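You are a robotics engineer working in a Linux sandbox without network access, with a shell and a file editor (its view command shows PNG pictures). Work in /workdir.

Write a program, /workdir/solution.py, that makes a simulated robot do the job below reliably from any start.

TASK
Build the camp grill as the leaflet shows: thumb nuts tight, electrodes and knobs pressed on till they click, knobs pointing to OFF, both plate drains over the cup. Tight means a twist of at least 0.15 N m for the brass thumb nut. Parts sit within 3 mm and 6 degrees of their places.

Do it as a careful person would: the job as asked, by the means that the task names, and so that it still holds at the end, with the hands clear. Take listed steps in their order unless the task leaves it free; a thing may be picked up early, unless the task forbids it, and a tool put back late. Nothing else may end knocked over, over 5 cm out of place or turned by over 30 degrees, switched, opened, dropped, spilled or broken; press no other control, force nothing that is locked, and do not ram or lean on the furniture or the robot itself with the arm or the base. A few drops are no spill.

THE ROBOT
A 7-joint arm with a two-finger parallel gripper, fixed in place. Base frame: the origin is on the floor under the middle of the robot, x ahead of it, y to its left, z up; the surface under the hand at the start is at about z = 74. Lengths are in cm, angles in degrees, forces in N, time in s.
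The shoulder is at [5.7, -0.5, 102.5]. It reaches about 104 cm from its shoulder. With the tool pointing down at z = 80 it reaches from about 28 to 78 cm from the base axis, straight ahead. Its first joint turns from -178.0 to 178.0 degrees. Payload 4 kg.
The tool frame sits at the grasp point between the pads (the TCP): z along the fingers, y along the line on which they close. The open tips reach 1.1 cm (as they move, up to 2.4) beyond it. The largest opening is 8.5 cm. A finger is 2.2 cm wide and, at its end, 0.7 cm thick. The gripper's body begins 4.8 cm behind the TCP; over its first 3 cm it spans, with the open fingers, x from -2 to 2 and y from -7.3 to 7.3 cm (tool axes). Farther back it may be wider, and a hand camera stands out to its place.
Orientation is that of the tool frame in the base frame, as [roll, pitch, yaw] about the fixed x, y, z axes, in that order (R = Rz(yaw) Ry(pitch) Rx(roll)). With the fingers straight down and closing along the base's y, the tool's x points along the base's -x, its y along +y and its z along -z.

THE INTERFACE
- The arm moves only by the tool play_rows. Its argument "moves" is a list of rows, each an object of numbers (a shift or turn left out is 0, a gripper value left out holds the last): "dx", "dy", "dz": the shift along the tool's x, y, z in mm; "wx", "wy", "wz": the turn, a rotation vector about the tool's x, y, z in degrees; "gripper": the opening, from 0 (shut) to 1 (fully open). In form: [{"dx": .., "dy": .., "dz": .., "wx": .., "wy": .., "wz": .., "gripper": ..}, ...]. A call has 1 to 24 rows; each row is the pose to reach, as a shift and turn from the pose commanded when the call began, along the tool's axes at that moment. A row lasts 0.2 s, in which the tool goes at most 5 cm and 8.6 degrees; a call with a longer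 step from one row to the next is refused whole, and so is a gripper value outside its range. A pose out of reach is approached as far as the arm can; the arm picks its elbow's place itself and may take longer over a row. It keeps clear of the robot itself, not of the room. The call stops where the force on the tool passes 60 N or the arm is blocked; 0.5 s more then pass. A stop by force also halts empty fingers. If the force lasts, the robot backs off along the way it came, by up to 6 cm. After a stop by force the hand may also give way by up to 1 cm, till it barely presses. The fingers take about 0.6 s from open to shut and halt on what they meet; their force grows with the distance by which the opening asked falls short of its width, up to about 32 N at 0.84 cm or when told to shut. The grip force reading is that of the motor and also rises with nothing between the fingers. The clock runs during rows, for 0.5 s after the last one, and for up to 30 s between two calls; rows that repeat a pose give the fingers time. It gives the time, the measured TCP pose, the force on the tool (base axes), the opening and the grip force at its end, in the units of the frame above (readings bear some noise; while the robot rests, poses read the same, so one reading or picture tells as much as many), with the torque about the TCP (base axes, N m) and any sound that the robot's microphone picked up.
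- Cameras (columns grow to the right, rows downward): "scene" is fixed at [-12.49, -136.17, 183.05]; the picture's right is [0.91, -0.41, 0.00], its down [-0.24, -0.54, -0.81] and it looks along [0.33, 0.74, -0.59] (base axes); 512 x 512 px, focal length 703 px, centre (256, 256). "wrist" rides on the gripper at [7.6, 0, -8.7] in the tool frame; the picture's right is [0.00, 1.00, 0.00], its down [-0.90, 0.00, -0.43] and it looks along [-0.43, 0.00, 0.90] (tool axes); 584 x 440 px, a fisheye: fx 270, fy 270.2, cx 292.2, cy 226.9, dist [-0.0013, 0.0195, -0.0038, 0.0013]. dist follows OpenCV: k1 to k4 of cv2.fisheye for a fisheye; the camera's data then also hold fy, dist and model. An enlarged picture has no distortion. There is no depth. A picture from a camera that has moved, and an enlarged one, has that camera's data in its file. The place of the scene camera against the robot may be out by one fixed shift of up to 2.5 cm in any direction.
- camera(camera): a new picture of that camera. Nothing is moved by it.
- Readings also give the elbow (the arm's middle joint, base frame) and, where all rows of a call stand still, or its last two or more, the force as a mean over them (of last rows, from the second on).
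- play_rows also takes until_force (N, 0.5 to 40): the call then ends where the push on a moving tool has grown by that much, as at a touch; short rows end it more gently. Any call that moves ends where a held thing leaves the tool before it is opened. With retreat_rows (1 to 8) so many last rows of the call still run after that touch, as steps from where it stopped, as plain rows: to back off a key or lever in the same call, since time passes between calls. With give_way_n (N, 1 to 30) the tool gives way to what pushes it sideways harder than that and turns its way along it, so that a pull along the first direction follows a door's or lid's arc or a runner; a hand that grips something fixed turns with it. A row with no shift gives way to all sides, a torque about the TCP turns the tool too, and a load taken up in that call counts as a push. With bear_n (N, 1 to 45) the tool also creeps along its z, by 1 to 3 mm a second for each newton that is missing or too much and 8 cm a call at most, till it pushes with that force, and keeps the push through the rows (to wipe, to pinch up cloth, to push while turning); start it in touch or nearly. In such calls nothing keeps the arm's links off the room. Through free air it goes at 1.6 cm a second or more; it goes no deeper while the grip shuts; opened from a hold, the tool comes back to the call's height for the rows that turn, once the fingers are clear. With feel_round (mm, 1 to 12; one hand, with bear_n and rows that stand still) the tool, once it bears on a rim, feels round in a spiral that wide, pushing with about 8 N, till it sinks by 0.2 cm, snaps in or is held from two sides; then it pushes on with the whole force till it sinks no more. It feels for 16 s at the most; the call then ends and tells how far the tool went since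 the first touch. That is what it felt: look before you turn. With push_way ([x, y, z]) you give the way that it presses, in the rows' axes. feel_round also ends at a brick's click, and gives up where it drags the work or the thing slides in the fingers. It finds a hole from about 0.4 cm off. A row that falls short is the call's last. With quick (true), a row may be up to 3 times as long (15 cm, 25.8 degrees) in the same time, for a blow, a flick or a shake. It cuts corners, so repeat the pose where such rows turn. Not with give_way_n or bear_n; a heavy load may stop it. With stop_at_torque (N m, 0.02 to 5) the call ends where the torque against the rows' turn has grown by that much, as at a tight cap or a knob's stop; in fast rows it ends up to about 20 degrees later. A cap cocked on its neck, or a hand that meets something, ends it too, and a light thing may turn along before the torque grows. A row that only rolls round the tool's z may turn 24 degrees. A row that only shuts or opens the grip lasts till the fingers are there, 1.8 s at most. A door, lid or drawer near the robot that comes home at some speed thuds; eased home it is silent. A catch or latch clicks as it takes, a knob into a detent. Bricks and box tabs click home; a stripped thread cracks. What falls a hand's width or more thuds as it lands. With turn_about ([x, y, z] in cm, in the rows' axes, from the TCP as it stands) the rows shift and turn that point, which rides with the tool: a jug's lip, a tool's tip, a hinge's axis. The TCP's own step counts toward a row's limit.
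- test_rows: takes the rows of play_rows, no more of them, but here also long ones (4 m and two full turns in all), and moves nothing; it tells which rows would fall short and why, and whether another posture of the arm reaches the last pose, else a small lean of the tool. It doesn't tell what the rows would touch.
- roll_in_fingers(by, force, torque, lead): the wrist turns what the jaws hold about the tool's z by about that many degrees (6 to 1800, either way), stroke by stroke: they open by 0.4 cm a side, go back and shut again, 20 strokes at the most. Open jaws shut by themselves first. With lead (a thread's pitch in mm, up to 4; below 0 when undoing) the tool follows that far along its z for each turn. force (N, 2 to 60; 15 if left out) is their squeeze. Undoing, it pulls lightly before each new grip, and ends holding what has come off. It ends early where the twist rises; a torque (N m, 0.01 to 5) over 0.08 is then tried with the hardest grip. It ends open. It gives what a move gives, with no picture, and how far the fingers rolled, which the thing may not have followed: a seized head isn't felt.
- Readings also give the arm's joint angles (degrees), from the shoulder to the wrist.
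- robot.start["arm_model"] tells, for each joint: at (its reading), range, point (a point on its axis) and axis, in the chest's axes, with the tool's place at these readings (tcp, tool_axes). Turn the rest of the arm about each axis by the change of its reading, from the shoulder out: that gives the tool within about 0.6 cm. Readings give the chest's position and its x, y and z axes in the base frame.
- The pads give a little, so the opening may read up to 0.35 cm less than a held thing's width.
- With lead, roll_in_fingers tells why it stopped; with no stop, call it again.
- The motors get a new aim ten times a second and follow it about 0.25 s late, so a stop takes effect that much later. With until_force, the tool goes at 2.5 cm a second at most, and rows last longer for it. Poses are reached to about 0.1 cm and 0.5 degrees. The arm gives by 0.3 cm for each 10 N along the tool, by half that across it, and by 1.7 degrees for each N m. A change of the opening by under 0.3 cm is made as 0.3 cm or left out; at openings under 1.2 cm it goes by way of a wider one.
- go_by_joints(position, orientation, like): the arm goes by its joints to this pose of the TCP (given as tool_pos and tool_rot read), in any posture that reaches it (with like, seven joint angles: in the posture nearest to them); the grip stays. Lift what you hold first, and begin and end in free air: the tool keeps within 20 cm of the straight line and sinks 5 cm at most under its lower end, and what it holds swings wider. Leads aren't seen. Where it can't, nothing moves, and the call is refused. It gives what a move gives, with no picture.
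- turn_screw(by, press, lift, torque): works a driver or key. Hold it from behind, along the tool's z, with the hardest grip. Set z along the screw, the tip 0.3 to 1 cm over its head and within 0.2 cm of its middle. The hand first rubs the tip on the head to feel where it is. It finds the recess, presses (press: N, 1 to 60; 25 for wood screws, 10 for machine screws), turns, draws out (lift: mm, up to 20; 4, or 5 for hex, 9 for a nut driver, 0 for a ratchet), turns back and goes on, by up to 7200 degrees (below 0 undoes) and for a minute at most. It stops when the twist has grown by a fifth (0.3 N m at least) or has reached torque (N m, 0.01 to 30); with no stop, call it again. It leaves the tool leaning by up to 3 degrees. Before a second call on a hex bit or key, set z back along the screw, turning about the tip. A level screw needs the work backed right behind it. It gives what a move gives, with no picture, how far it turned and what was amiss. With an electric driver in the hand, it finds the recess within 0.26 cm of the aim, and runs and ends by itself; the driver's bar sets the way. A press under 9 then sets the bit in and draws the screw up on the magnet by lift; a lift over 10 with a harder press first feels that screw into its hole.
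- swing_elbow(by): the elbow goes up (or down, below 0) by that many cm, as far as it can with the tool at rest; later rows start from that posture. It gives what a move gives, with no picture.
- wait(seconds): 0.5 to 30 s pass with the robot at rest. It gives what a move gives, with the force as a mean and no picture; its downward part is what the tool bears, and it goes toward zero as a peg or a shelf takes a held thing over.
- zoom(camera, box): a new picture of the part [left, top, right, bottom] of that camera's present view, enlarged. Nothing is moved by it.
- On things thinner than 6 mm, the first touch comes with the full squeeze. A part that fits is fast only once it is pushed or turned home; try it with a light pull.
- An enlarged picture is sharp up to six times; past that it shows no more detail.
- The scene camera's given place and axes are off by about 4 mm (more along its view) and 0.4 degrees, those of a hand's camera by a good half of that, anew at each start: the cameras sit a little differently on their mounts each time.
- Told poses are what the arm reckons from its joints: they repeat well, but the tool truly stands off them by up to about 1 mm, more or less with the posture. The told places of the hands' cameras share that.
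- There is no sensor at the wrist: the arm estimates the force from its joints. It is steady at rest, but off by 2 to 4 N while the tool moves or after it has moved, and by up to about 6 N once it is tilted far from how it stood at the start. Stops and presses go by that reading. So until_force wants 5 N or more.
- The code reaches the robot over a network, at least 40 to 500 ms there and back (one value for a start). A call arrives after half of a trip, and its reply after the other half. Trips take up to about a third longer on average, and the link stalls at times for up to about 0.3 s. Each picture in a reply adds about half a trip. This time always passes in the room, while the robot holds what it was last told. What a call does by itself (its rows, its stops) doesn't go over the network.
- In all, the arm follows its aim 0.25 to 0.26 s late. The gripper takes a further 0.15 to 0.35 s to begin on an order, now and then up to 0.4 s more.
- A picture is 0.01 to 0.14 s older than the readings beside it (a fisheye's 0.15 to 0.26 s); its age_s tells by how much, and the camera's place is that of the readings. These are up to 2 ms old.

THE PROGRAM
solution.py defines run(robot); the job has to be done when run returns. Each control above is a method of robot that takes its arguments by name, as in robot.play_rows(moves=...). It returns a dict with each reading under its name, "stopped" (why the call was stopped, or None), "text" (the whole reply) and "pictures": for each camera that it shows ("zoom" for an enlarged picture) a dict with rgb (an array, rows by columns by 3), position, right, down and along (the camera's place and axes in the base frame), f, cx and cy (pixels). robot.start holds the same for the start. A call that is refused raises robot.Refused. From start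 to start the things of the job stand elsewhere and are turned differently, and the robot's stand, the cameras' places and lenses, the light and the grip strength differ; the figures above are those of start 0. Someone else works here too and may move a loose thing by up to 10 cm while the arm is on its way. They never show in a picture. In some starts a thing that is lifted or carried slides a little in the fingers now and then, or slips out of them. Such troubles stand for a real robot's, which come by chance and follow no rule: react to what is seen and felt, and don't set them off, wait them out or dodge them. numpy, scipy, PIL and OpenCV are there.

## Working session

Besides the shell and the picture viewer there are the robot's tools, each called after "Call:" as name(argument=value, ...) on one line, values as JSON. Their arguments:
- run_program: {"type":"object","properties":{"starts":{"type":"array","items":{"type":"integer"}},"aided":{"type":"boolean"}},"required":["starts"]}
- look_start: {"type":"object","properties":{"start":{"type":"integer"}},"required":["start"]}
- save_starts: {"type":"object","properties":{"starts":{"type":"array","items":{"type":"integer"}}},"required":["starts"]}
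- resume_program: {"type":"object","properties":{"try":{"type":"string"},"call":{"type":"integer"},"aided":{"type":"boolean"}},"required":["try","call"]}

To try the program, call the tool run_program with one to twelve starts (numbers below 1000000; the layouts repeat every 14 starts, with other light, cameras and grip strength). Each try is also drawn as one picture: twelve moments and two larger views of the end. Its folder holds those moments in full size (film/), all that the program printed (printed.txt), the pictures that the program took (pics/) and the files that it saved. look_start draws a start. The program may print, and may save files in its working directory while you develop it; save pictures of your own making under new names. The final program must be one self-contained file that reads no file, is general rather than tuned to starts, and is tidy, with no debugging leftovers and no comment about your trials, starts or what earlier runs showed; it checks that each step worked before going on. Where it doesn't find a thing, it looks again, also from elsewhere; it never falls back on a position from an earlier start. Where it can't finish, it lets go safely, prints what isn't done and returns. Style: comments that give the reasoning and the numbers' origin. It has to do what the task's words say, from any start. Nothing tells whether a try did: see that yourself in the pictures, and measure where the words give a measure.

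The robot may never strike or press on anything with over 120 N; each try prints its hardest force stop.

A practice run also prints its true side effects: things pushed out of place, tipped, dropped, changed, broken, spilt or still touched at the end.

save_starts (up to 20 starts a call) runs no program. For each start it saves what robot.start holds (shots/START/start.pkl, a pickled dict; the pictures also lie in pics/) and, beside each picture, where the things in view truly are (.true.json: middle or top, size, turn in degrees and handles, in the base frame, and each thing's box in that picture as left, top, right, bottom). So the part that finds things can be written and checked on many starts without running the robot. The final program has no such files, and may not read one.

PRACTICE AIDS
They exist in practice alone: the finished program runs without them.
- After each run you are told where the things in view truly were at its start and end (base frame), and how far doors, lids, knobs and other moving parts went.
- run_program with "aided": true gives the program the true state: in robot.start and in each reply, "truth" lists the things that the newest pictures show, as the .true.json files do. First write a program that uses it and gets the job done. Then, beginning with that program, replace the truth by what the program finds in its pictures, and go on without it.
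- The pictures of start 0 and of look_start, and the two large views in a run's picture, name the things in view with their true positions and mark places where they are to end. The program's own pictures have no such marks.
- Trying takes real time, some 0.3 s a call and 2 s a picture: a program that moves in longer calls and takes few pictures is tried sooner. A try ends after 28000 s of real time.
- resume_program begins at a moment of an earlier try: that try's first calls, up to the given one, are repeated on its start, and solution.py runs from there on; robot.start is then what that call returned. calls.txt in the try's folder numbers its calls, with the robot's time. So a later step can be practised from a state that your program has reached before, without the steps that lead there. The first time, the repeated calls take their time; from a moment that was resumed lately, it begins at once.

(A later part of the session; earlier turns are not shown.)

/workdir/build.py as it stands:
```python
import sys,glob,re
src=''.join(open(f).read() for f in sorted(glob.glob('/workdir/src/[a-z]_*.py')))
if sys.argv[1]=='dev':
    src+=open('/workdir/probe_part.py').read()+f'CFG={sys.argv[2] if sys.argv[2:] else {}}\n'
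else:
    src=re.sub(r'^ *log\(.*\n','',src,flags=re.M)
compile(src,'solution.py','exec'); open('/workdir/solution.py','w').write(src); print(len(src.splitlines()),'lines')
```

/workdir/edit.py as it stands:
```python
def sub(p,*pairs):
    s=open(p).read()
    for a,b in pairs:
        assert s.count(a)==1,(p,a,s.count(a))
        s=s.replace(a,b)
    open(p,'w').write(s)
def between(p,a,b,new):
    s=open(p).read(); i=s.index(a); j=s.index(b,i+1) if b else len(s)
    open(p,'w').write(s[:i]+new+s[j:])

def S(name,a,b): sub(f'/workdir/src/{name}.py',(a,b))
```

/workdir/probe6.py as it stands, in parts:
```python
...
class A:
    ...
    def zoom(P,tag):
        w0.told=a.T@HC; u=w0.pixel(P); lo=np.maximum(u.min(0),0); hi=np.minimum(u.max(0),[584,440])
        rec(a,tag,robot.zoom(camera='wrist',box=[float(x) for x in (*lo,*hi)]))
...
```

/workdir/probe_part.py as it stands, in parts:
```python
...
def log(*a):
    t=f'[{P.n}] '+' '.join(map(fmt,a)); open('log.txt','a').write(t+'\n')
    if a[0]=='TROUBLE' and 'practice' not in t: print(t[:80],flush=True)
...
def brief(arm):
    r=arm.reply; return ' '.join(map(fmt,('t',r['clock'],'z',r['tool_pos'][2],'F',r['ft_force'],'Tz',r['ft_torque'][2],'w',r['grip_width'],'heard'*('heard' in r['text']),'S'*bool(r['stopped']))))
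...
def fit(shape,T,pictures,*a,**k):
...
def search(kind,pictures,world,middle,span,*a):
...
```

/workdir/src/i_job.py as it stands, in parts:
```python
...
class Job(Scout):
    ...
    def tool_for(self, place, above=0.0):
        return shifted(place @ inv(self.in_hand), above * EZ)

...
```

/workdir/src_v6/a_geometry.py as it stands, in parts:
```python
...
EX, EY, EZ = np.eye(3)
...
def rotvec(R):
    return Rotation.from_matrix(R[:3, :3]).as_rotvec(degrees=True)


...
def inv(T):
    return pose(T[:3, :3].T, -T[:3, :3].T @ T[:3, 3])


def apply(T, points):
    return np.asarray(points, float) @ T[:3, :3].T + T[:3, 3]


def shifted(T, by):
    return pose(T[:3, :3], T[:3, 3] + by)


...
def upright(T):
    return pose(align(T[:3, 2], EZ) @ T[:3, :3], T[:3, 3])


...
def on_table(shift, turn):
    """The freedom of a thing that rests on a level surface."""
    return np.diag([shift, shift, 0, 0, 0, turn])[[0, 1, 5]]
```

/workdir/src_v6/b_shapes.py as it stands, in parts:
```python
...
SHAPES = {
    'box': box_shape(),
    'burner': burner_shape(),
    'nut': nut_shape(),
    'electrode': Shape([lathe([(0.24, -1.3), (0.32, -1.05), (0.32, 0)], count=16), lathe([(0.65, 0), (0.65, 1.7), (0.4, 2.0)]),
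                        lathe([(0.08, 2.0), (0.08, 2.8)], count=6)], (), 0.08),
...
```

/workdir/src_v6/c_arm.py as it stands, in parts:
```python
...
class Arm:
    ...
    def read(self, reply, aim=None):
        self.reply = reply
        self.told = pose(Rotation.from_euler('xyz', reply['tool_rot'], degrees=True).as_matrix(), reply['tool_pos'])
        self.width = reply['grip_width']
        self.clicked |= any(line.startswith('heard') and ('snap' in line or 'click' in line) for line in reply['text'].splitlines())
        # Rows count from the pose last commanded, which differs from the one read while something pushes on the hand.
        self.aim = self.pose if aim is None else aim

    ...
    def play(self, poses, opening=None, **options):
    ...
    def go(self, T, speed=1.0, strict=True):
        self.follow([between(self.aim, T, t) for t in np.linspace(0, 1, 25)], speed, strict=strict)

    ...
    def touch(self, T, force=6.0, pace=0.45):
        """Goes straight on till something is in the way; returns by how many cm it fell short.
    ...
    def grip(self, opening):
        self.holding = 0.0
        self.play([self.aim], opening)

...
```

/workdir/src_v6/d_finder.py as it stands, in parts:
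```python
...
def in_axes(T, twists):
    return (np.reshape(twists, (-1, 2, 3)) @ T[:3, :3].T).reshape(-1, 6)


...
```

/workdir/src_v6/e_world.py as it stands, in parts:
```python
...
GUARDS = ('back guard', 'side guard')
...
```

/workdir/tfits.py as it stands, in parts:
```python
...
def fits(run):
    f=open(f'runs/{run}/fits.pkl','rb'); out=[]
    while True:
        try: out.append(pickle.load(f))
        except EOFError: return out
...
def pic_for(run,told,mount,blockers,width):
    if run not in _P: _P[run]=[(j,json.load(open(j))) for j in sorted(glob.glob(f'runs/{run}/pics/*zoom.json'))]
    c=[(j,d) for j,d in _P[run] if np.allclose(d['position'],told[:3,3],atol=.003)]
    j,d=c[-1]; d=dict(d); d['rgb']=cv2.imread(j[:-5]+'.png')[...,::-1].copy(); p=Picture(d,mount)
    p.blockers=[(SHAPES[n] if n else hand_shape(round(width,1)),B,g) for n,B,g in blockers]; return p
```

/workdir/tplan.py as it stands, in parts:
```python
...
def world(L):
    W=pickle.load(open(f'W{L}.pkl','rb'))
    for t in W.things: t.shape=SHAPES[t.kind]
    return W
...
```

View /workdir/pics/m.jpg

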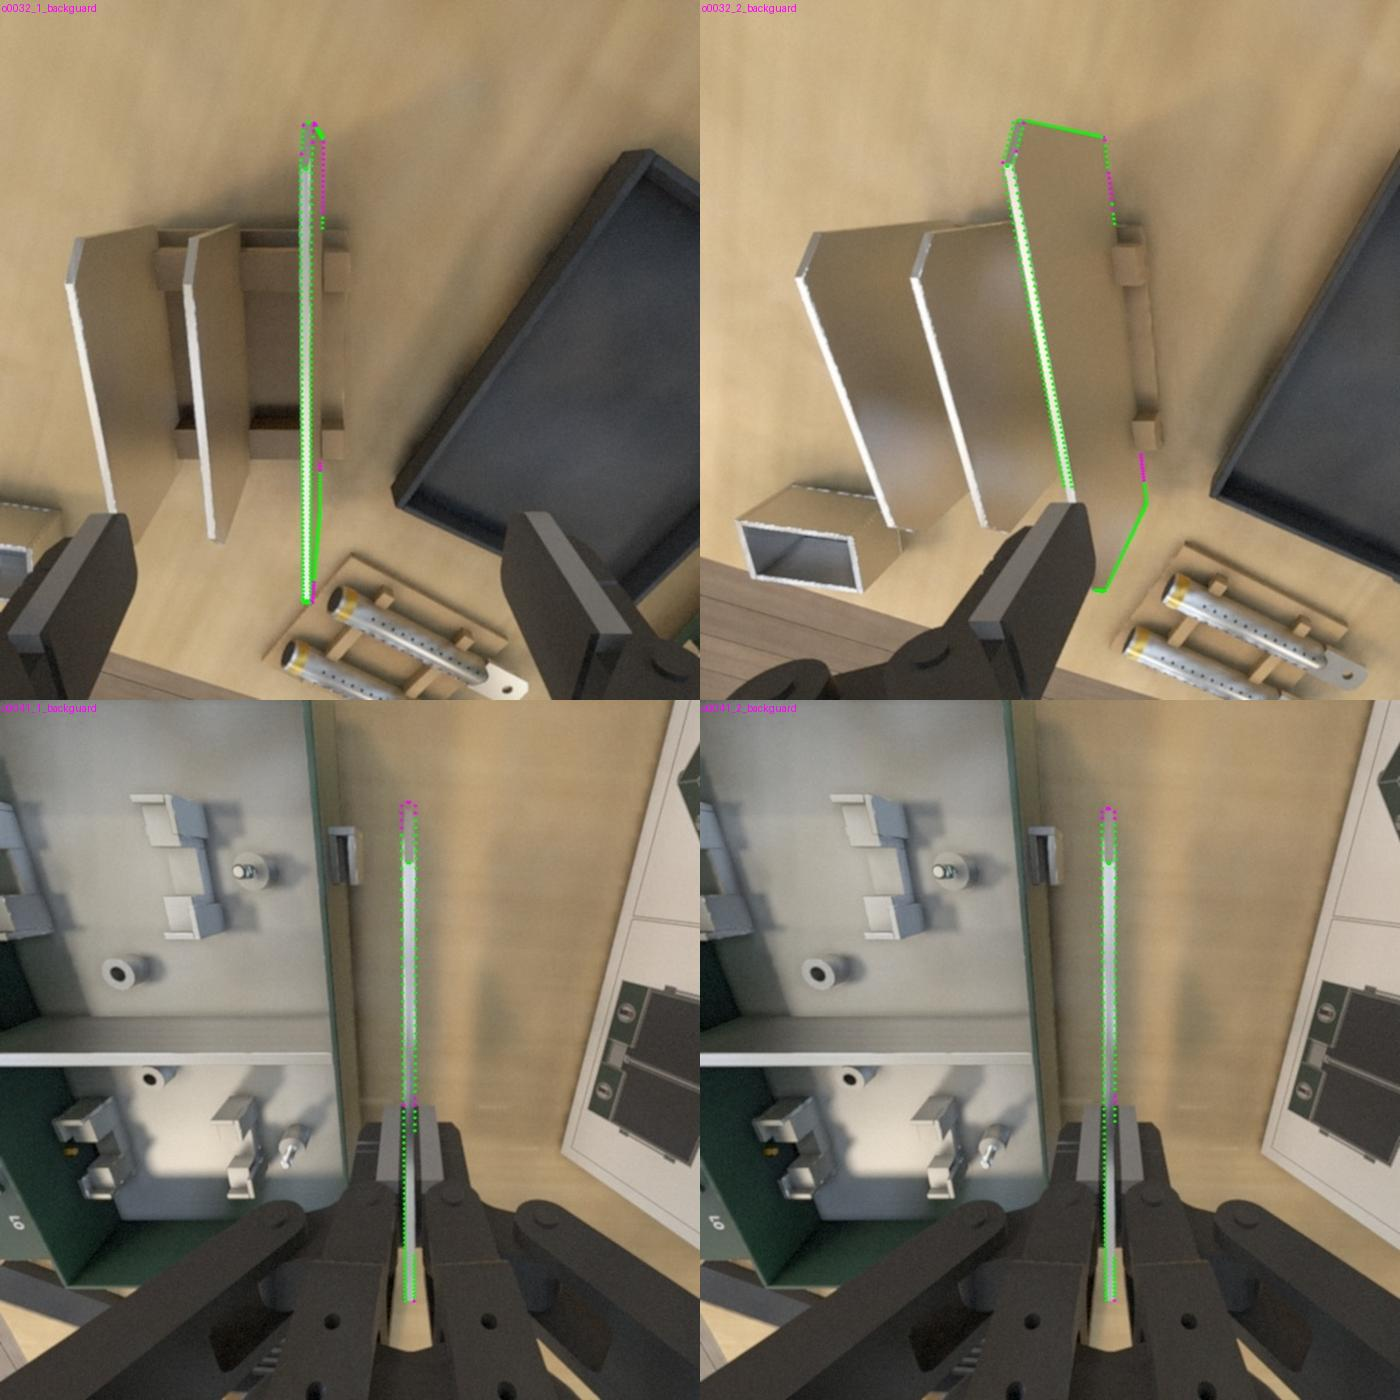

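```bash
cd /workdir && cat > solution.py <<'EOF'
def run(robot):
    r = robot.camera(camera='wrist')
    print(r['tool_pos'], r['tool_rot'], r['grip_width'])
    for t in r['truth']:
        if 'guard' in t['name'] or 'fire box' in t['name']:
            print({k: v for k, v in t.items() if k not in ('box',)})
    r = robot.zoom(camera='scene', box=[150, 100, 450, 400])
EOF
sed -n 38,46p runs/040_start16/calls.txt | cut -c1-120
```

```text
38 103.5 s play_rows
39 106.7 s play_rows
40 108.8 s play_rows
41 108.8 s zoom
42 111.5 s play_rows
43 115.0 s play_rows
44 117.2 s play_rows
45 119.0 s play_rows
46 119.1 s zoom
```

Call:
resume_program(try="040_start16", call=41, aided=true)

```text
start 16: the program crashed; ended at 109 s after 1 calls; force stops 0; side effects: cg guard back is still touched; picture: runs/041_start16/film.png
truly, at the start (base frame, cm): green fire box middle [48.1, 9.2, 77.7], turned -87.0 degrees; burner tube middle [32.4, 37.8, 75.5], turned 172.0 degrees; heat tent middle [33.8, -17.6, 75.1], turned -120.0 degrees; flat cooking plate middle [53.7, 36.7, 75.3], turned -93.0 degrees; burner tube middle [37.4, 37.1, 75.5], turned 172.0 degrees; heat tent middle [36.6, -30.8, 75.1], turned -179.0 degrees; ribbed cooking plate middle [52.7, -20.1, 75.3], turned -94.0 degrees; side wind guard middle [47.5, 57.6, 78.6], turned 25.0 degrees; side wind guard middle [49.0, 54.5, 78.6], turned 25.0 degrees; back wind guard middle [50.5, 51.3, 78.6], turned 25.0 degrees; drip cup middle [34.0, 62.1, 75.8], turned 105.0 degrees; brass thumb nut middle [74.5, -16.5, 75.0], turned -91.0 degrees; spark electrode middle [77.7, -11.1, 74.6], turned 10.0 degrees; grey gas knob middle [56.5, -35.8, 75.4], turned -132.0 degrees; brass thumb nut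 middle [66.0, -38.3, 75.0], turned -32.0 degrees; spark electrode middle [29.4, -33.1, 74.6], turned 81.0 degrees
truly, at the end (base frame, cm): green fire box middle [48.1, 9.2, 77.7], turned -87.0 degrees; burner tube middle [32.4, 37.8, 75.5], turned 172.0 degrees; heat tent middle [33.8, -17.6, 75.1], turned -120.0 degrees; flat cooking plate middle [53.7, 36.7, 75.3], turned -93.0 degrees; burner tube middle [37.4, 37.1, 75.5], turned 172.0 degrees; heat tent middle [36.6, -30.8, 75.1], turned -179.0 degrees; ribbed cooking plate middle [52.7, -20.1, 75.3], turned -94.0 degrees; side wind guard middle [47.5, 57.6, 78.6], turned 25.0 degrees; side wind guard middle [49.0, 54.5, 78.6], turned 25.0 degrees; back wind guard middle [62.7, 10.3, 84.0], turned 94.0 degrees; drip cup middle [34.0, 62.1, 75.8], turned 105.0 degrees; spark electrode middle [77.7, -11.1, 74.6], turned 10.0 degrees; grey gas knob middle [56.5, -35.8, 75.4], turned -132.0 degrees; brass thumb nut middle [66.0, -38.3, 75.0], turned -32.0 degrees; spark electrode middle [29.4, -33.1, 74.6], turned 81.0 degrees; grey gas knob middle [43.2, -45.5, 75.4], turned 10.0 degrees
Traceback (most recent call last):
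  File "solution.py", line 3, in run
    print(r['tool_pos'], r['tool_rot'], r['grip_width'])
          ~^^^^^^^^^^^^
KeyError: 'tool_pos'
```

```bash
cd /workdir && grep -l fits.pkl *.py; cat $(grep -l fits.pkl *.py | grep -v probe_part | grep -v solution | head -2); grep -n "def fit" -A32 src/a_geometry.py; grep -n "guard" src/b_shapes.py; ls runs/040_start16/pics | head -8
```

```text
probe_part.py
tfits.py
tsight.py
from dev import *
import json,glob
def fits(run):
    f=open(f'runs/{run}/fits.pkl','rb'); out=[]
    while True:
        try: out.append(pickle.load(f))
        except EOFError: return out
_P={}
def pic_for(run,told,mount,blockers,width):
    if run not in _P: _P[run]=[(j,json.load(open(j))) for j in sorted(glob.glob(f'runs/{run}/pics/*zoom.json'))]
    c=[(j,d) for j,d in _P[run] if np.allclose(d['position'],told[:3,3],atol=.003)]
    j,d=c[-1]; d=dict(d); d['rgb']=cv2.imread(j[:-5]+'.png')[...,::-1].copy(); p=Picture(d,mount)
    p.blockers=[(SHAPES[n] if n else hand_shape(round(width,1)),B,g) for n,B,g in blockers]; return p
from tsr import *
run='029_start16'
F=[r for r in stream(f'runs/{run}/fits.pkl') if r[0]==455 and r[1]=='box'][0]
n,kind,T,freedom,pivot,r,hand,width,ps=F
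rec=record(run,445); w,pics=scene(rec)
told,mount,bl=ps[0]
Z=zooms(run,mount); k=min(Z,key=lambda k:np.abs(Z[k].told-told).max()); print(k,np.abs(Z[k].told-told).max(),sorted(Z)[150:175]); p=Z[k]
S=Scout.__new__(Scout); S.world=w; S.held=None
p.blockers=[(hand_shape(round(width,1)),hand,.08)]
w.things.append(Thing('back guard',[B for k,B,g in bl if k=='back guard'][0]))
import dev; dev.log=print
local=STEPS['wind guards in their clips'][0][1]; home=w.box.pose.copy()
for d in ((0,0),(.2,0),(-.2,.1),(.6,.3),(-.9,.2),(0,1),(.4,0),(-.4,0),(1.2,.5),(-.5,-1)):
    w.shift(w.box,shifted(home,(*d,0))); t0=time.time()
    try: print('  ->',d,(S.sight(w.box,local,p)-home@local)[:3,3],'%.1fs'%(time.time()-t0))
    except Trouble as e: print(e)
391:def fit(shape, T, pictures, freedom, pivot=None, keep=None):
392-    """Moves a shape onto the pictures. Each row of freedom is a twist that it may be off by (one sigma).
393-
394-    Returns the pose and the share of its visible edges that the pictures show.
395-    """
396-    freedom = np.asarray(freedom, float)
397-    pivot = apply(T, shape.middle) if pivot is None else pivot
398-    spread, so_far = np.ones(len(freedom)), np.zeros(len(freedom))
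399-    slack = np.linalg.norm(freedom[:, :3], axis=1).max() + np.radians(np.linalg.norm(freedom[:, 3:], axis=1).max()) * shape.radius / 2
400-    rng = np.random.default_rng(0)
401-    for size in (1.0, 0.4, 0, 0):
402-        found = [Edges(shape, T, p, max(0.15, 2.2 * slack * size), 350 if size else 900, keep) for p in pictures]
403-        found = [e for e in found if len(e.index)]
404-        if not found:
405-            return T, 0.0
406-        jacobians = [e.motion(pivot) @ freedom.T for e in found]
407-        step = best_guess(found, jacobians, spread * size, 0.1 * slack * size, rng) if size else 0 * spread
408-        step = settle(found, jacobians, spread, step, so_far)
409-        so_far = so_far + step
410-        T = moved(T, step @ freedom, pivot)
411-        pivot = pivot + (step @ freedom)[:3]
412-    return T, support([Edges(shape, T, p, 0, 900, keep) for p in pictures])
413-
414-
415-def on_table(shift, turn):
416-    """The freedom of a thing that rests on a level surface."""
417-    return np.diag([shift, shift, 0, 0, 0, turn])[[0, 1, 5]]
85:def guard_sheet(half, y=0.0, z=0.0):
90:def guard_shape(half):
92:    sheet = guard_sheet(half)
113:    'back guard': guard_shape(8.9),
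114:    'side guard': guard_shape(5.8),
116:    'full rack': Shape(rack_solids() + [guard_sheet(half, i * RACK_PITCH, RACK_FLOOR) for i, half in ((-1, 8.9), (0, 5.8), (1, 5.8))], (), 0.25),
000_scene.json
000_scene.png
000_wrist.json
000_wrist.png
004_wrist.json
004_wrist.png
006_wrist.json
006_wrist.png
```

```bash
cd /workdir && sed -n 85,100p src/b_shapes.py && cat > tguard.py <<'EOF'
from tfits import *
import sys,re
for run in sys.argv[1:]:
    F=fits(run); seen=set(); L=open(f'runs/{run}/log.txt').read()
    for n,kind,T,freedom,pivot,r,hand,width,ps in F:
        if 'guard' not in kind or pivot is None or len(ps)!=1 or n in seen: continue
        seen.add(n)
        if len(seen)>4: break
        try: p=pic_for(run,*ps[0],width)
        except Exception as e: print('x',e); continue
        out=[]
        for d in (0,.5,1,1.5):
            U,s=fit(SHAPES[kind],shifted(T,-d*EZ),[p],in_axes(hand,np.diag([.3,.05,.2,.6,1.5,.6])),pivot)
            D=inv(hand)@U@inv(T)@hand; pin=apply(inv(hand),pivot); v=apply(D,pin)-pin
            out.append('%.2f(x%.1f z%.1f p%.0f t%.0f)'%(s,v[0],v[2],rotvec(D)[1],rotvec(D)[0]))
        m=re.search(r'\[%d\] landed (\S+)'%(n+2),L)
        print(run,n,kind[:4],'%.2f'%r[1],*out,'landed',m and m.group(1),flush=True)
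EOF
PYTHONPATH=.:$PYTHONPATH python3 tguard.py 040_start16 039_start56 039_start57 039_start58 039_start59 039_start60 039_start61 039_start62 039_start63 2>&1 | cut -c1-190
```

```text
def guard_sheet(half, y=0.0, z=0.0):
    outline = np.array([(-half, 0), (half, 0), (half, 6.8), (half - 1.2, 8), (1.2 - half, 8), (-half, 6.8)])
    return prism(outline + (0, z), y - 0.15, y + 0.15, (0, 2, 1))


def guard_shape(half):
    """Seen edge on, only the short edges across the sheet tell where it ends, so they are given more weight."""
    sheet = guard_sheet(half)
    across = sheet.edges[np.abs(sheet.edges[:, 0, 1] - sheet.edges[:, 1, 1]) > 0.2]
    return Shape([sheet], [across] * 5, 0.2)


def rack_solids():
    spans = ((-4.82, -3.7), (-3.3, -0.2), (0.2, 3.3), (3.7, 4.82))
    return [block(-5.5, 5.5, -4.82, 4.82, 0, RACK_FLOOR)] + [block(s * 3.2, s * 4.8, a, b, RACK_FLOOR, 2.05) for s in (-1, 1) for a, b in spans]

040_start16 41 back 0.70 0.74(x0.1 z0.2 p-2 t0) 0.76(x0.2 z0.6 p-1 t0) 0.77(x0.2 z1.0 p-1 t0) 0.76(x0.2 z1.4 p-0 t-0) landed -0.54
040_start16 46 back 0.71 0.72(x-0.0 z0.1 p-0 t-0) 0.73(x0.0 z0.5 p0 t-0) 0.74(x0.0 z1.0 p0 t-0) 0.75(x0.0 z1.4 p-0 t-0) landed -0.43
040_start16 51 back 0.72 0.73(x-0.0 z0.0 p-0 t-0) 0.73(x-0.0 z0.5 p0 t-0) 0.73(x-0.0 z1.0 p0 t-0) 0.74(x-0.0 z1.4 p-0 t-0) landed -0.54
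040_start16 56 back 0.71 0.72(x-0.0 z0.1 p-1 t-0) 0.73(x0.0 z0.5 p0 t-0) 0.74(x0.0 z1.0 p1 t-0) 0.74(x0.0 z1.2 p1 t-0) landed -0.49
039_start56 559 back 0.84 0.85(x-0.1 z0.0 p-0 t-0) 0.86(x-0.1 z0.4 p1 t1) 0.85(x-0.1 z0.9 p1 t1) 0.80(x-0.0 z1.3 p2 t1) landed None
039_start56 711 side 0.62 0.66(x-0.2 z0.3 p1 t0) 0.66(x-0.3 z0.4 p1 t0) 0.64(x-0.3 z0.5 p1 t0) 0.49(x-0.4 z1.4 p1 t0) landed None
039_start56 736 side 0.65 0.69(x-0.1 z0.1 p-1 t-0) 0.69(x-0.2 z0.2 p-1 t-0) 0.63(x-0.3 z0.8 p0 t-0) 0.57(x-0.2 z1.4 p-2 t0) landed None
039_start57 472 back 0.75 0.75(x0.0 z0.0 p0 t-0) 0.80(x0.1 z0.5 p0 t0) 0.78(x0.1 z0.9 p1 t0) 0.76(x0.2 z1.4 p1 t0) landed None
039_start57 495 side 0.78 0.79(x0.2 z-0.0 p-0 t0) 0.78(x0.2 z0.0 p-1 t0) 0.68(x0.1 z0.9 p1 t0) 0.66(x-0.0 z1.4 p1 t-0) landed None
039_start57 501 side 0.81 0.82(x0.0 z0.0 p0 t0) 0.80(x-0.0 z0.1 p-0 t0) 0.74(x-0.1 z0.5 p-1 t-0) 0.70(x-0.2 z1.4 p1 t-0) landed None
039_start57 524 side 0.60 0.59(x0.0 z0.0 p0 t-0) 0.58(x-0.0 z0.1 p-1 t-0) 0.59(x-0.1 z0.9 p1 t-0) 0.61(x-0.2 z1.2 p0 t-0) landed None
039_start58 422 back 0.79 0.80(x0.1 z0.0 p-0 t-0) 0.79(x0.1 z0.5 p1 t-0) 0.77(x0.1 z0.9 p1 t-0) 0.75(x0.1 z1.4 p2 t0) landed None
039_start58 444 side 0.60 0.61(x-0.1 z0.0 p-0 t-0) 0.60(x-0.1 z0.1 p-1 t-0) 0.48(x-0.2 z0.8 p1 t-0) 0.42(x-0.3 z1.4 p0 t-0) landed None
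039_start58 465 side 0.72 0.73(x-0.0 z-0.0 p-0 t0) 0.71(x-0.0 z0.0 p-0 t0) 0.64(x-0.2 z1.1 p2 t-0) 0.62(x-0.2 z1.2 p1 t-0) landed None
039_start59 446 back 0.80 0.80(x0.0 z-0.0 p0 t-0) 0.78(x0.0 z0.4 p1 t-0) 0.77(x0.1 z0.9 p1 t-0) 0.69(x0.1 z1.3 p2 t0) landed None
039_start59 471 side 0.66 0.66(x-0.2 z0.1 p-0 t0) 0.66(x-0.2 z0.1 p-0 t0) 0.54(x0.2 z0.9 p0 t0) 0.52(x0.4 z1.4 p0 t0) landed None
039_start59 496 side 0.79 0.82(x0.1 z-0.1 p0 t0) 0.81(x-0.0 z0.4 p1 t-0) 0.76(x-0.6 z0.4 p-0 t-0) 0.73(x-0.7 z1.3 p0 t-0) landed None
039_start60 482 back 0.77 0.77(x-0.1 z-0.0 p-0 t-0) 0.75(x-0.1 z0.4 p1 t-0) 0.72(x-0.0 z0.8 p2 t-0) 0.65(x0.0 z1.3 p2 t0) landed None
039_start60 504 side 0.67 0.67(x-0.0 z-0.0 p0 t-0) 0.66(x-0.0 z0.0 p-0 t-0) 0.54(x-0.1 z0.9 p1 t0) 0.53(x-0.2 z1.4 p2 t0) landed None
039_start60 530 side 0.50 0.53(x0.1 z-0.0 p-0 t-0) 0.53(x0.0 z0.2 p-1 t-0) 0.48(x-0.0 z0.7 p2 t-0) 0.42(x0.3 z1.4 p0 t-0) landed None
039_start61 563 back 0.77 0.77(x0.0 z0.0 p0 t-0) 0.78(x0.0 z0.5 p0 t-0) 0.78(x0.1 z1.0 p1 t-0) 0.78(x0.1 z1.4 p1 t-0) landed None
039_start61 586 side 0.54 0.52(x0.4 z0.1 p0 t0) 0.54(x-0.2 z0.6 p0 t0) 0.59(x-0.2 z0.7 p0 t0) 0.58(x-0.9 z1.2 p-0 t0) landed None
039_start61 609 side 0.64 0.65(x-0.1 z-0.0 p0 t-0) 0.67(x-0.1 z0.4 p0 t-0) 0.69(x-0.2 z1.0 p1 t-0) 0.73(x-0.3 z1.4 p1 t-1) landed None
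039_start62 482 back 0.43 0.64(x-0.0 z-0.0 p-0 t-0) 0.60(x-0.1 z0.4 p0 t-0) 0.42(x0.0 z1.0 p-0 t-0) 0.41(x0.0 z1.5 p0 t-0) landed None
039_start62 505 side 0.74 0.74(x0.1 z-0.0 p-0 t-0) 0.68(x-0.0 z0.3 p0 t-0) 0.63(x-0.1 z0.8 p1 t0) 0.60(x-0.2 z1.4 p1 t0) landed None
039_start62 527 side 0.72 0.73(x-0.0 z0.0 p-0 t-0) 0.71(x-0.0 z0.1 p-0 t-0) 0.60(x-0.2 z0.8 p1 t0) 0.58(x-0.2 z1.4 p1 t0) landed None
039_start63 510 back 0.81 0.81(x-0.2 z-0.0 p-0 t-0) 0.78(x-0.2 z0.4 p1 t-0) 0.75(x-0.1 z0.9 p2 t-0) 0.71(x-0.1 z1.3 p2 t-0) landed None
039_start63 531 side 0.68 0.68(x-0.0 z-0.1 p-0 t0) 0.58(x-0.1 z0.4 p0 t0) 0.57(x-0.2 z0.8 p1 t0) 0.54(x-0.3 z1.4 p0 t-0) landed None
039_start63 553 side 0.72 0.73(x-0.0 z-0.0 p-0 t-0) 0.72(x-0.0 z0.0 p-0 t-0) 0.59(x-0.2 z0.8 p1 t-0) 0.58(x-0.3 z1.5 p0 t-0) landed None
```

```bash
cd /workdir && cat > /tmp/e.py <<'EOF'
from edit import *
S('i_job', """        # Right over its slot, a guard would hide the clips. It also comes in higher, as one of its ends may hang low.
        outward = (kind in GUARDS) * (0.7 * EZ + 2.5""", """        # Right over its slot, a guard would hide the clips. It also comes in higher, as it may have slid down the 2 cm of the pads
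        # that hold it, which does not show edge on.
        outward = (kind in GUARDS) * (1.8 * EZ + 2.5""")
S('i_job', """        clear = entry + 0.5 + outward[2]
""", """        clear, beyond = entry + 0.5 + outward[2], 0.5 if base.kind == 'block' else 0.8
""")
S('i_job', """            height = arm.touch(self.tool_for(aim, -0.5), 5, 0.25) - 0.5
            borne = arm.reply['stopped'] and height > -0.35
""", """            height = arm.touch(self.tool_for(aim, -beyond), 5, 0.25) - beyond
            borne = arm.reply['stopped'] and height > 0.15 - beyond
""")
S('i_job', """            arm.go(self.tool_for(place, 1.0), 0.2)
            arm.touch(self.tool_for(place, -0.15), 5, 0.25)
""", """            arm.touch(self.tool_for(place, 1.0), 6, 0.1)
            arm.touch(self.tool_for(place, -0.15), 5, 0.25)
""")
S('i_job', "np.copysign(0.22, -place[2, 1])", "np.copysign(0.2, -place[2, 1])")
S('h_fallen', """        if world.on_table(thing.middle + stages[-1], -4):
""", """        # The hand works well from 32 to 68 cm out, and a stroke must not take the part further from that.
        before, after = abs(np.linalg.norm((thing.middle + stages[[0, -1]] - model.column)[:, :2], axis=1) - 50)
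        if world.on_table(thing.middle + stages[-1], -4) and after < max(18, before):
""")
EOF
PYTHONPATH=.:$PYTHONPATH python3 /tmp/e.py && grep -n "def push" -A10 src/c_arm.py | head -3; python3 build.py dev "{'*':('9','')}"
```

```text
119:    def push(self, T, force, pace):
120-        """Goes straight on, by `pace` cm a row, till the push has grown by `force`."""
121-        start = self.aim
2651 lines
```

Call:
run_program(starts=[16,19], aided=true)

```text
start 16: the program ran to its end; ended at 212 s after 103 calls; force stops 0; side effects: none; picture: runs/042_start16/film.png
truly, at the start (base frame, cm): green fire box middle [48.1, 9.2, 77.7], turned -87.0 degrees; burner tube middle [32.4, 37.8, 75.5], turned 172.0 degrees; heat tent middle [33.8, -17.6, 75.1], turned -120.0 degrees; flat cooking plate middle [53.7, 36.7, 75.3], turned -93.0 degrees; burner tube middle [37.4, 37.1, 75.5], turned 172.0 degrees; heat tent middle [36.6, -30.8, 75.1], turned -179.0 degrees; ribbed cooking plate middle [52.7, -20.1, 75.3], turned -94.0 degrees; side wind guard middle [47.5, 57.6, 78.6], turned 25.0 degrees; side wind guard middle [49.0, 54.5, 78.6], turned 25.0 degrees; back wind guard middle [50.5, 51.3, 78.6], turned 25.0 degrees; drip cup middle [34.0, 62.1, 75.8], turned 105.0 degrees; brass thumb nut middle [74.5, -16.5, 75.0], turned -91.0 degrees; spark electrode middle [77.7, -11.1, 74.6], turned 10.0 degrees; grey gas knob middle [56.5, -35.8, 75.4], turned -132.0 degrees; brass thumb nut middle [66.0, -38.3, 75.0], turned -32.0 degrees; spark electrode middle [29.4, -33.1, 74.6], turned 81.0 degrees
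truly, at the end (base frame, cm): green fire box middle [48.1, 9.2, 77.7], turned -87.0 degrees; burner tube middle [32.4, 37.8, 75.5], turned 172.0 degrees; heat tent middle [33.8, -17.6, 75.1], turned -120.0 degrees; flat cooking plate middle [53.7, 36.7, 75.3], turned -93.0 degrees; burner tube middle [37.4, 37.1, 75.5], turned 172.0 degrees; heat tent middle [36.6, -30.8, 75.1], turned -179.0 degrees; ribbed cooking plate middle [52.7, -20.1, 75.3], turned -94.0 degrees; side wind guard middle [49.5, 25.3, 82.0], turned 3.0 degrees; side wind guard middle [51.5, -6.7, 82.0], turned 3.0 degrees; back wind guard middle [59.8, 9.9, 82.0], turned 93.0 degrees; drip cup middle [34.0, 62.1, 75.8], turned 105.0 degrees; brass thumb nut middle [74.5, -16.5, 75.0], turned -91.0 degrees; spark electrode middle [77.7, -11.1, 74.6], turned 10.0 degrees; grey gas knob middle [56.5, -35.8, 75.4], turned -132.0 degrees; brass thumb nut middle [66.0, -38.3, 75.0], turned -32.0 degrees; spark electrode middle [29.4, -33.1, 74.6], turned 81.0 degrees
calls 103 real 241 cpu 29

start 19: the program ran to its end; ended at 218 s after 109 calls; force stops 0; side effects: none; picture: runs/042_start19/film.png
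truly, at the start (base frame, cm): green fire box middle [44.1, 39.0, 77.7], turned 41.0 degrees; burner tube middle [12.2, 41.0, 75.5], turned -141.0 degrees; heat tent middle [47.9, 9.5, 75.1], turned -65.0 degrees; flat cooking plate middle [28.1, 60.3, 75.3], turned 38.0 degrees; burner tube middle [16.0, 44.2, 75.5], turned -141.0 degrees; heat tent middle [56.7, 2.9, 75.1], turned -39.0 degrees; ribbed cooking plate middle [64.3, 19.1, 75.3], turned 130.0 degrees; side wind guard middle [12.1, 76.4, 78.6], turned 27.0 degrees; side wind guard middle [13.7, 73.3, 78.6], turned 27.0 degrees; back wind guard middle [15.3, 70.2, 78.6], turned 27.0 degrees; drip cup middle [0.0, 61.6, 75.8], turned 148.0 degrees; brass thumb nut middle [88.2, 28.9, 75.0], turned -55.0 degrees; spark electrode middle [72.3, 30.6, 74.6], turned -89.0 degrees; grey gas knob middle [76.8, -7.0, 75.4], turned -68.0 degrees; brass thumb nut middle [61.8, 32.6, 75.0], turned 89.0 degrees; spark electrode middle [63.4, -5.0, 74.6], turned 136.0 degrees
truly, at the end (base frame, cm): green fire box middle [44.1, 39.0, 77.7], turned 41.0 degrees; burner tube middle [12.2, 41.0, 75.5], turned -141.0 degrees; heat tent middle [47.9, 9.5, 75.1], turned -65.0 degrees; flat cooking plate middle [28.1, 60.3, 75.3], turned 38.0 degrees; burner tube middle [16.0, 44.2, 75.5], turned -141.0 degrees; heat tent middle [56.7, 2.9, 75.1], turned -39.0 degrees; ribbed cooking plate middle [64.3, 19.1, 75.3], turned 130.0 degrees; side wind guard middle [30.2, 30.4, 82.0], turned -49.0 degrees; side wind guard middle [54.5, 51.2, 82.0], turned 131.0 degrees; back wind guard middle [36.4, 48.1, 82.0], turned 41.0 degrees; drip cup middle [0.0, 61.6, 75.8], turned 148.0 degrees; brass thumb nut middle [88.2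, 28.9, 75.0], turned -55.0 degrees; spark electrode middle [72.3, 30.6, 74.6], turned -89.0 degrees; grey gas knob middle [76.8, -7.0, 75.4], turned -68.0 degrees; brass thumb nut middle [61.8, 32.6, 75.0], turned 89.0 degrees; spark electrode middle [63.4, -5.0, 74.6], turned 136.0 degrees
calls 109 real 235 cpu 29
```

```bash
cd /workdir && for s in 16 19; do grep -E "in hand|landed|check|TRUE|TROUBLE" runs/042_start$s/log.txt | cut -c1-150; done
```

```text
[41] in hand (0.10 0.10 -0.00) (0.26 -0.02 -0.17) 0.76 0.00
[44] landed 2.00 (0.09 0.05) t 106.10 z 88.44 F (-0.40 -0.50 -0.40) Tz -0.02 w 0.29  S
[47] in hand (0.03 -0.01 -0.00) (-0.03 -0.02 -0.07) 0.77 0.00
[50] landed -0.02 (0.00 0.03) t 118.00 z 86.42 F (0.00 0.10 -0.60) Tz -0.20 w 0.29  S
[57] check back guard (-0.05 -0.07 0.03) (-4.78 0.32 -0.02) 0.78
[57]   TRUE ((back (-0.09 11.72) 5)) meant ((0.00 -1.00 0.00) (0.00 0.00 1.00))
[70] in hand (-0.02 0.04 -0.00) (-0.00 -0.31 -0.20) 0.57 0.00
[73] landed 0.11 (0.10 -0.03) t 161.50 z 86.38 F (-0.50 -0.90 0.20) Tz -0.10 w 0.29  S
[80] check side guard (-0.01 -0.03 0.10) (0.50 0.21 0.11) 0.80
[80]   TRUE ((side (16.06 2.56) 1)) meant ((-1.00 0.00 0.00) (0.00 0.00 1.00))
[92] in hand (-0.01 0.03 -0.01) (0.07 -0.09 -0.04) 0.73 0.00
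[95] landed -0.02 (-0.06 -0.01) t 200.80 z 86.57 F (-0.40 0.90 0.90) Tz -0.12 w 0.29  S
[102] check side guard (-0.10 -0.08 0.01) (0.54 0.68 0.04) 0.81
[102]   TRUE ((side (-16.00 2.24) 1)) meant ((-1.00 -0.00 0.00) (0.00 0.00 1.00))
[42] in hand (0.00 -0.01 0.00) (-0.00 0.01 -0.08) 0.71 0.00
[45] landed 0.07 (0.04 0.01) t 103.30 z 86.67 F (1.00 -1.90 2.60) Tz 0.21 w 0.27  S
[52] check back guard (0.07 -0.10 0.01) (0.38 0.21 0.15) 0.81
[52]   TRUE ((back (0.16 11.92) 1)) meant ((-0.00 1.00 0.00) (0.00 0.00 1.00))
[66] in hand (-0.06 -0.07 -0.00) (0.07 -0.06 -0.25) 0.65 0.00
[69] landed 0.05 (-0.03 0.02) t 146.60 z 86.64 F (-0.80 -1.60 1.20) Tz 0.23 w 0.27  S
[77] check side guard (-0.08 -0.04 0.03) (1.04 0.17 0.10) 0.80
[77]   TRUE ((side (-16.13 2.63) 1)) meant ((1.00 0.00 0.00) (0.00 0.00 1.00))
[91] in hand (0.37 0.04 -0.01) (0.01 0.01 0.19) 0.52 0.00
[94] landed 2.04 (-0.07 0.04) t 191.90 z 88.57 F (-0.60 -0.60 -0.10) Tz 0.16 w 0.27  S
[97] in hand (-0.42 0.00 -0.05) (0.00 -0.13 -0.20) 0.60 0.00
[100] landed 0.09 (0.02 0.03) t 204.10 z 86.61 F (2.00 -1.00 0.70) Tz 0.21 w 0.27  S
[108] check side guard (-0.04 0.04 0.05) (-0.64 0.10 -0.04) 0.83
[108]   TRUE ((side (15.85 2.38) 4)) meant ((-1.00 0.00 -0.05) (-0.05 0.00 1.00))
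```

```bash
cd /workdir && cat > /tmp/e.py <<'EOF'
from edit import *
S('i_job', """            if self.held.kind in GUARDS:
                # Left to itself, a guard topples across the 2 mm of play in its clips till its middle is 3 mm out.
                # Laid against one cheek, on the side to which it leans, it stays upright.
                arm.go(shifted(arm.aim, np.copysign(0.2, -place[2, 1]) * place[:3, 1]), 0.1)
""", """            if self.held.kind in GUARDS:
                self.stand_up()
""")
S('i_job', """    def bring(self):
        \"\"\"Carries the held part to the end of its move and sets it down there, still holding it.\"\"\"
""", """    def stand_up(self):
        \"\"\"As it is let go, a guard may topple across the 2 mm of play in its clips, till its middle is nearly 3 mm out.

        Jaws that then stop 1 mm short of either face bring it to within the 2 degrees at which it stands on its own edge.
        \"\"\"
        arm, end = self.arm, self.move.end
        arm.grip(1.6)
        arm.go(shifted(arm.aim, 7 * (EZ - end[:3, 2])), 0.1)
        arm.grip(0.5)
        arm.play([arm.aim] * 2)
        log('stood', brief(arm))

    def bring(self):
        \"\"\"Carries the held part to the end of its move and sets it down there, with the fingers still round it.\"\"\"
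""")
EOF
PYTHONPATH=.:$PYTHONPATH python3 /tmp/e.py && python3 build.py dev "{'*':('9','')}"; grep -n "def upright" -A6 src/*.py
```

```text
2661 lines
src/a_geometry.py:98:def upright(T):
src/a_geometry.py-99-    return pose(align(T[:3, 2], EZ) @ T[:3, :3], T[:3, 3])
src/a_geometry.py-100-
src/a_geometry.py-101-
src/a_geometry.py-102-def hand_down(camera_heading):
src/a_geometry.py-103-    """Tool axes with the fingers straight down and the camera on the side of this heading."""
src/a_geometry.py-104-    x = towards(camera_heading)
```

Call:
run_program(starts=[16,19,21,24], aided=true)

```text
start 16: the program ran to its end; ended at 211 s after 106 calls; force stops 0; side effects: none; picture: runs/043_start16/film.png
truly, at the start (base frame, cm): green fire box middle [48.1, 9.2, 77.7], turned -87.0 degrees; burner tube middle [32.4, 37.8, 75.5], turned 172.0 degrees; heat tent middle [33.8, -17.6, 75.1], turned -120.0 degrees; flat cooking plate middle [53.7, 36.7, 75.3], turned -93.0 degrees; burner tube middle [37.4, 37.1, 75.5], turned 172.0 degrees; heat tent middle [36.6, -30.8, 75.1], turned -179.0 degrees; ribbed cooking plate middle [52.7, -20.1, 75.3], turned -94.0 degrees; side wind guard middle [47.5, 57.6, 78.6], turned 25.0 degrees; side wind guard middle [49.0, 54.5, 78.6], turned 25.0 degrees; back wind guard middle [50.5, 51.3, 78.6], turned 25.0 degrees; drip cup middle [34.0, 62.1, 75.8], turned 105.0 degrees; brass thumb nut middle [74.5, -16.5, 75.0], turned -91.0 degrees; spark electrode middle [77.7, -11.1, 74.6], turned 10.0 degrees; grey gas knob middle [56.5, -35.8, 75.4], turned -132.0 degrees; brass thumb nut middle [66.0, -38.3, 75.0], turned -32.0 degrees; spark electrode middle [29.4, -33.1, 74.6], turned 81.0 degrees
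truly, at the end (base frame, cm): green fire box middle [48.1, 9.2, 77.7], turned -87.0 degrees; burner tube middle [32.4, 37.8, 75.5], turned 172.0 degrees; heat tent middle [33.8, -17.6, 75.1], turned -120.0 degrees; flat cooking plate middle [53.7, 36.7, 75.3], turned -93.0 degrees; burner tube middle [37.4, 37.1, 75.5], turned 172.0 degrees; heat tent middle [36.6, -30.8, 75.1], turned -179.0 degrees; ribbed cooking plate middle [52.7, -20.1, 75.3], turned -94.0 degrees; side wind guard middle [49.5, 25.4, 82.0], turned 4.0 degrees; side wind guard middle [51.5, -6.7, 82.0], turned 4.0 degrees; back wind guard middle [60.2, 10.0, 82.0], turned 93.0 degrees; drip cup middle [34.0, 62.1, 75.8], turned 105.0 degrees; brass thumb nut middle [74.5, -16.5, 75.0], turned -91.0 degrees; spark electrode middle [77.7, -11.1, 74.6], turned 10.0 degrees; grey gas knob middle [56.5, -35.8, 75.4], turned -132.0 degrees; brass thumb nut middle [66.0, -38.3, 75.0], turned -32.0 degrees; spark electrode middle [29.4, -33.1, 74.6], turned 81.0 degrees
calls 106 real 254 cpu 28

start 19: the program ran to its end; ended at 218 s after 113 calls; force stops 0; side effects: none; picture: runs/043_start19/film.png
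truly, at the start (base frame, cm): green fire box middle [44.1, 39.0, 77.7], turned 41.0 degrees; burner tube middle [12.2, 41.0, 75.5], turned -141.0 degrees; heat tent middle [47.9, 9.5, 75.1], turned -65.0 degrees; flat cooking plate middle [28.1, 60.3, 75.3], turned 38.0 degrees; burner tube middle [16.0, 44.2, 75.5], turned -141.0 degrees; heat tent middle [56.7, 2.9, 75.1], turned -39.0 degrees; ribbed cooking plate middle [64.3, 19.1, 75.3], turned 130.0 degrees; side wind guard middle [12.1, 76.4, 78.6], turned 27.0 degrees; side wind guard middle [13.7, 73.3, 78.6], turned 27.0 degrees; back wind guard middle [15.3, 70.2, 78.6], turned 27.0 degrees; drip cup middle [0.0, 61.6, 75.8], turned 148.0 degrees; brass thumb nut middle [88.2, 28.9, 75.0], turned -55.0 degrees; spark electrode middle [72.3, 30.6, 74.6], turned -89.0 degrees; grey gas knob middle [76.8, -7.0, 75.4], turned -68.0 degrees; brass thumb nut middle [61.8, 32.6, 75.0], turned 89.0 degrees; spark electrode middle [63.4, -5.0, 74.6], turned 136.0 degrees
truly, at the end (base frame, cm): green fire box middle [44.1, 39.0, 77.7], turned 41.0 degrees; burner tube middle [12.2, 41.0, 75.5], turned -141.0 degrees; heat tent middle [47.9, 9.5, 75.1], turned -65.0 degrees; flat cooking plate middle [28.1, 60.3, 75.3], turned 38.0 degrees; burner tube middle [16.0, 44.2, 75.5], turned -141.0 degrees; heat tent middle [56.7, 2.9, 75.1], turned -39.0 degrees; ribbed cooking plate middle [64.3, 19.1, 75.3], turned 130.0 degrees; side wind guard middle [30.3, 30.3, 82.0], turned -49.0 degrees; side wind guard middle [54.5, 51.2, 82.0], turned 131.0 degrees; back wind guard middle [36.2, 48.2, 82.0], turned 41.0 degrees; drip cup middle [0.0, 61.6, 75.8], turned 148.0 degrees; brass thumb nut middle [88.2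, 28.9, 75.0], turned -55.0 degrees; spark electrode middle [72.3, 30.6, 74.6], turned -89.0 degrees; grey gas knob middle [76.8, -7.0, 75.4], turned -68.0 degrees; brass thumb nut middle [61.8, 32.6, 75.0], turned 89.0 degrees; spark electrode middle [63.4, -5.0, 74.6], turned 136.0 degrees
calls 113 real 248 cpu 28

start 21: the program ran to its end; ended at 219 s after 106 calls; force stops 0; side effects: none; picture: runs/043_start21/film.png
truly, at the start (base frame, cm): green fire box middle [48.2, 1.7, 77.7], turned -94.0 degrees; burner tube middle [31.3, 12.1, 74.9], turned -178.0 degrees; heat tent middle [36.9, -21.5, 75.1], turned -79.0 degrees; flat cooking plate middle [56.4, 29.4, 75.3], turned -96.0 degrees; burner tube middle [36.1, 51.4, 74.9], turned -116.0 degrees; heat tent middle [34.7, -33.2, 75.1], turned 172.0 degrees; ribbed cooking plate middle [56.1, -25.5, 75.3], turned -91.0 degrees; side wind guard middle [52.5, 48.2, 78.6], turned 0.0 degrees; side wind guard middle [52.5, 44.7, 78.6], turned 0.0 degrees; back wind guard middle [52.5, 41.2, 78.6], turned 0.0 degrees; drip cup middle [36.2, 39.2, 75.8], turned -45.0 degrees; brass thumb nut middle [61.4, -54.0, 75.0], turned -100.0 degrees; spark electrode middle [45.0, -49.1, 74.6], turned 99.0 degrees; grey gas knob middle [37.3, -44.4, 75.4], turned 82.0 degrees; brass thumb nut middle [40.8, -31.0, 75.0], turned 167.0 degrees; spark electrode middle [58.5, -49.5, 74.6], turned 140.0 degrees
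truly, at the end (base frame, cm): green fire box middle [48.2, 1.7, 77.7], turned -94.0 degrees; burner tube middle [31.3, 12.1, 74.9], turned -178.0 degrees; heat tent middle [36.9, -21.5, 75.1], turned -79.0 degrees; flat cooking plate middle [56.4, 29.4, 75.3], turned -96.0 degrees; burner tube middle [36.1, 51.4, 74.9], turned -116.0 degrees; heat tent middle [34.7, -33.2, 75.1], turned 172.0 degrees; ribbed cooking plate middle [56.1, -25.5, 75.3], turned -91.0 degrees; side wind guard middle [49.6, -14.5, 82.0], turned -4.0 degrees; side wind guard middle [51.8, 17.3, 82.0], turned -4.0 degrees; back wind guard middle [60.2, 0.9, 82.0], turned 86.0 degrees; drip cup middle [36.2, 39.2, 75.8], turned -45.0 degrees; brass thumb nut middle [61.4, -54.0, 75.0], turned -100.0 degrees; spark electrode middle [45.0, -49.1, 74.6], turned 99.0 degrees; grey gas knob middle [37.3, -44.4, 75.4], turned 82.0 degrees; brass thumb nut middle [40.8, -31.0, 75.0], turned 167.0 degrees; spark electrode middle [58.5, -49.5, 74.6], turned 140.0 degrees
calls 106 real 246 cpu 28

start 24: the program ran to its end; ended at 246 s after 124 calls; force stops 0; side effects: none; picture: runs/043_start24/film.png
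truly, at the start (base frame, cm): green fire box middle [46.6, 3.7, 77.7], turned -85.0 degrees; burner tube middle [28.4, 12.5, 74.9], turned 1.0 degrees; heat tent middle [32.3, -21.3, 75.1], turned 173.0 degrees; flat cooking plate middle [50.7, 33.9, 75.3], turned 79.0 degrees; burner tube middle [33.8, 30.0, 75.5], turned -175.0 degrees; heat tent middle [38.5, -49.4, 75.1], turned -72.0 degrees; ribbed cooking plate middle [49.6, -24.2, 75.3], turned -96.0 degrees; side wind guard middle [47.8, 55.6, 78.6], turned 4.0 degrees; side wind guard middle [48.1, 52.2, 78.6], turned 4.0 degrees; back wind guard middle [48.4, 48.7, 78.6], turned 4.0 degrees; drip cup middle [31.5, 45.8, 75.8], turned -162.0 degrees; brass thumb nut middle [64.2, -19.2, 75.0], turned 47.0 degrees; spark electrode middle [34.1, -31.1, 74.6], turned 173.0 degrees; grey gas knob middle [30.0, -37.7, 75.4], turned -145.0 degrees; brass thumb nut middle [69.3, -34.0, 75.0], turned -68.0 degrees; spark electrode middle [73.2, -37.9, 74.6], turned 180.0 degrees
truly, at the end (base frame, cm): green fire box middle [46.6, 3.7, 77.7], turned -85.0 degrees; burner tube middle [28.4, 12.5, 74.9], turned 1.0 degrees; heat tent middle [32.3, -21.3, 75.1], turned 173.0 degrees; flat cooking plate middle [50.7, 33.9, 75.3], turned 79.0 degrees; burner tube middle [33.8, 30.0, 75.5], turned -175.0 degrees; heat tent middle [38.5, -49.4, 75.1], turned -72.0 degrees; ribbed cooking plate middle [49.6, -24.2, 75.3], turned -96.0 degrees; side wind guard middle [47.8, 20.0, 82.0], turned -175.0 degrees; side wind guard middle [50.4, -12.2, 82.0], turned 5.0 degrees; back wind guard middle [58.4, 4.8, 82.0], turned 95.0 degrees; drip cup middle [31.5, 45.8, 75.8], turned -162.0 degrees; brass thumb nut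 middle [64.2, -19.2, 75.0], turned 47.0 degrees; spark electrode middle [34.1, -31.1, 74.6], turned 173.0 degrees; grey gas knob middle [30.0, -37.7, 75.4], turned -145.0 degrees; brass thumb nut middle [69.3, -34.0, 75.0], turned -68.0 degrees; spark electrode middle [73.2, -37.9, 74.6], turned 180.0 degrees
calls 124 real 283 cpu 29
```

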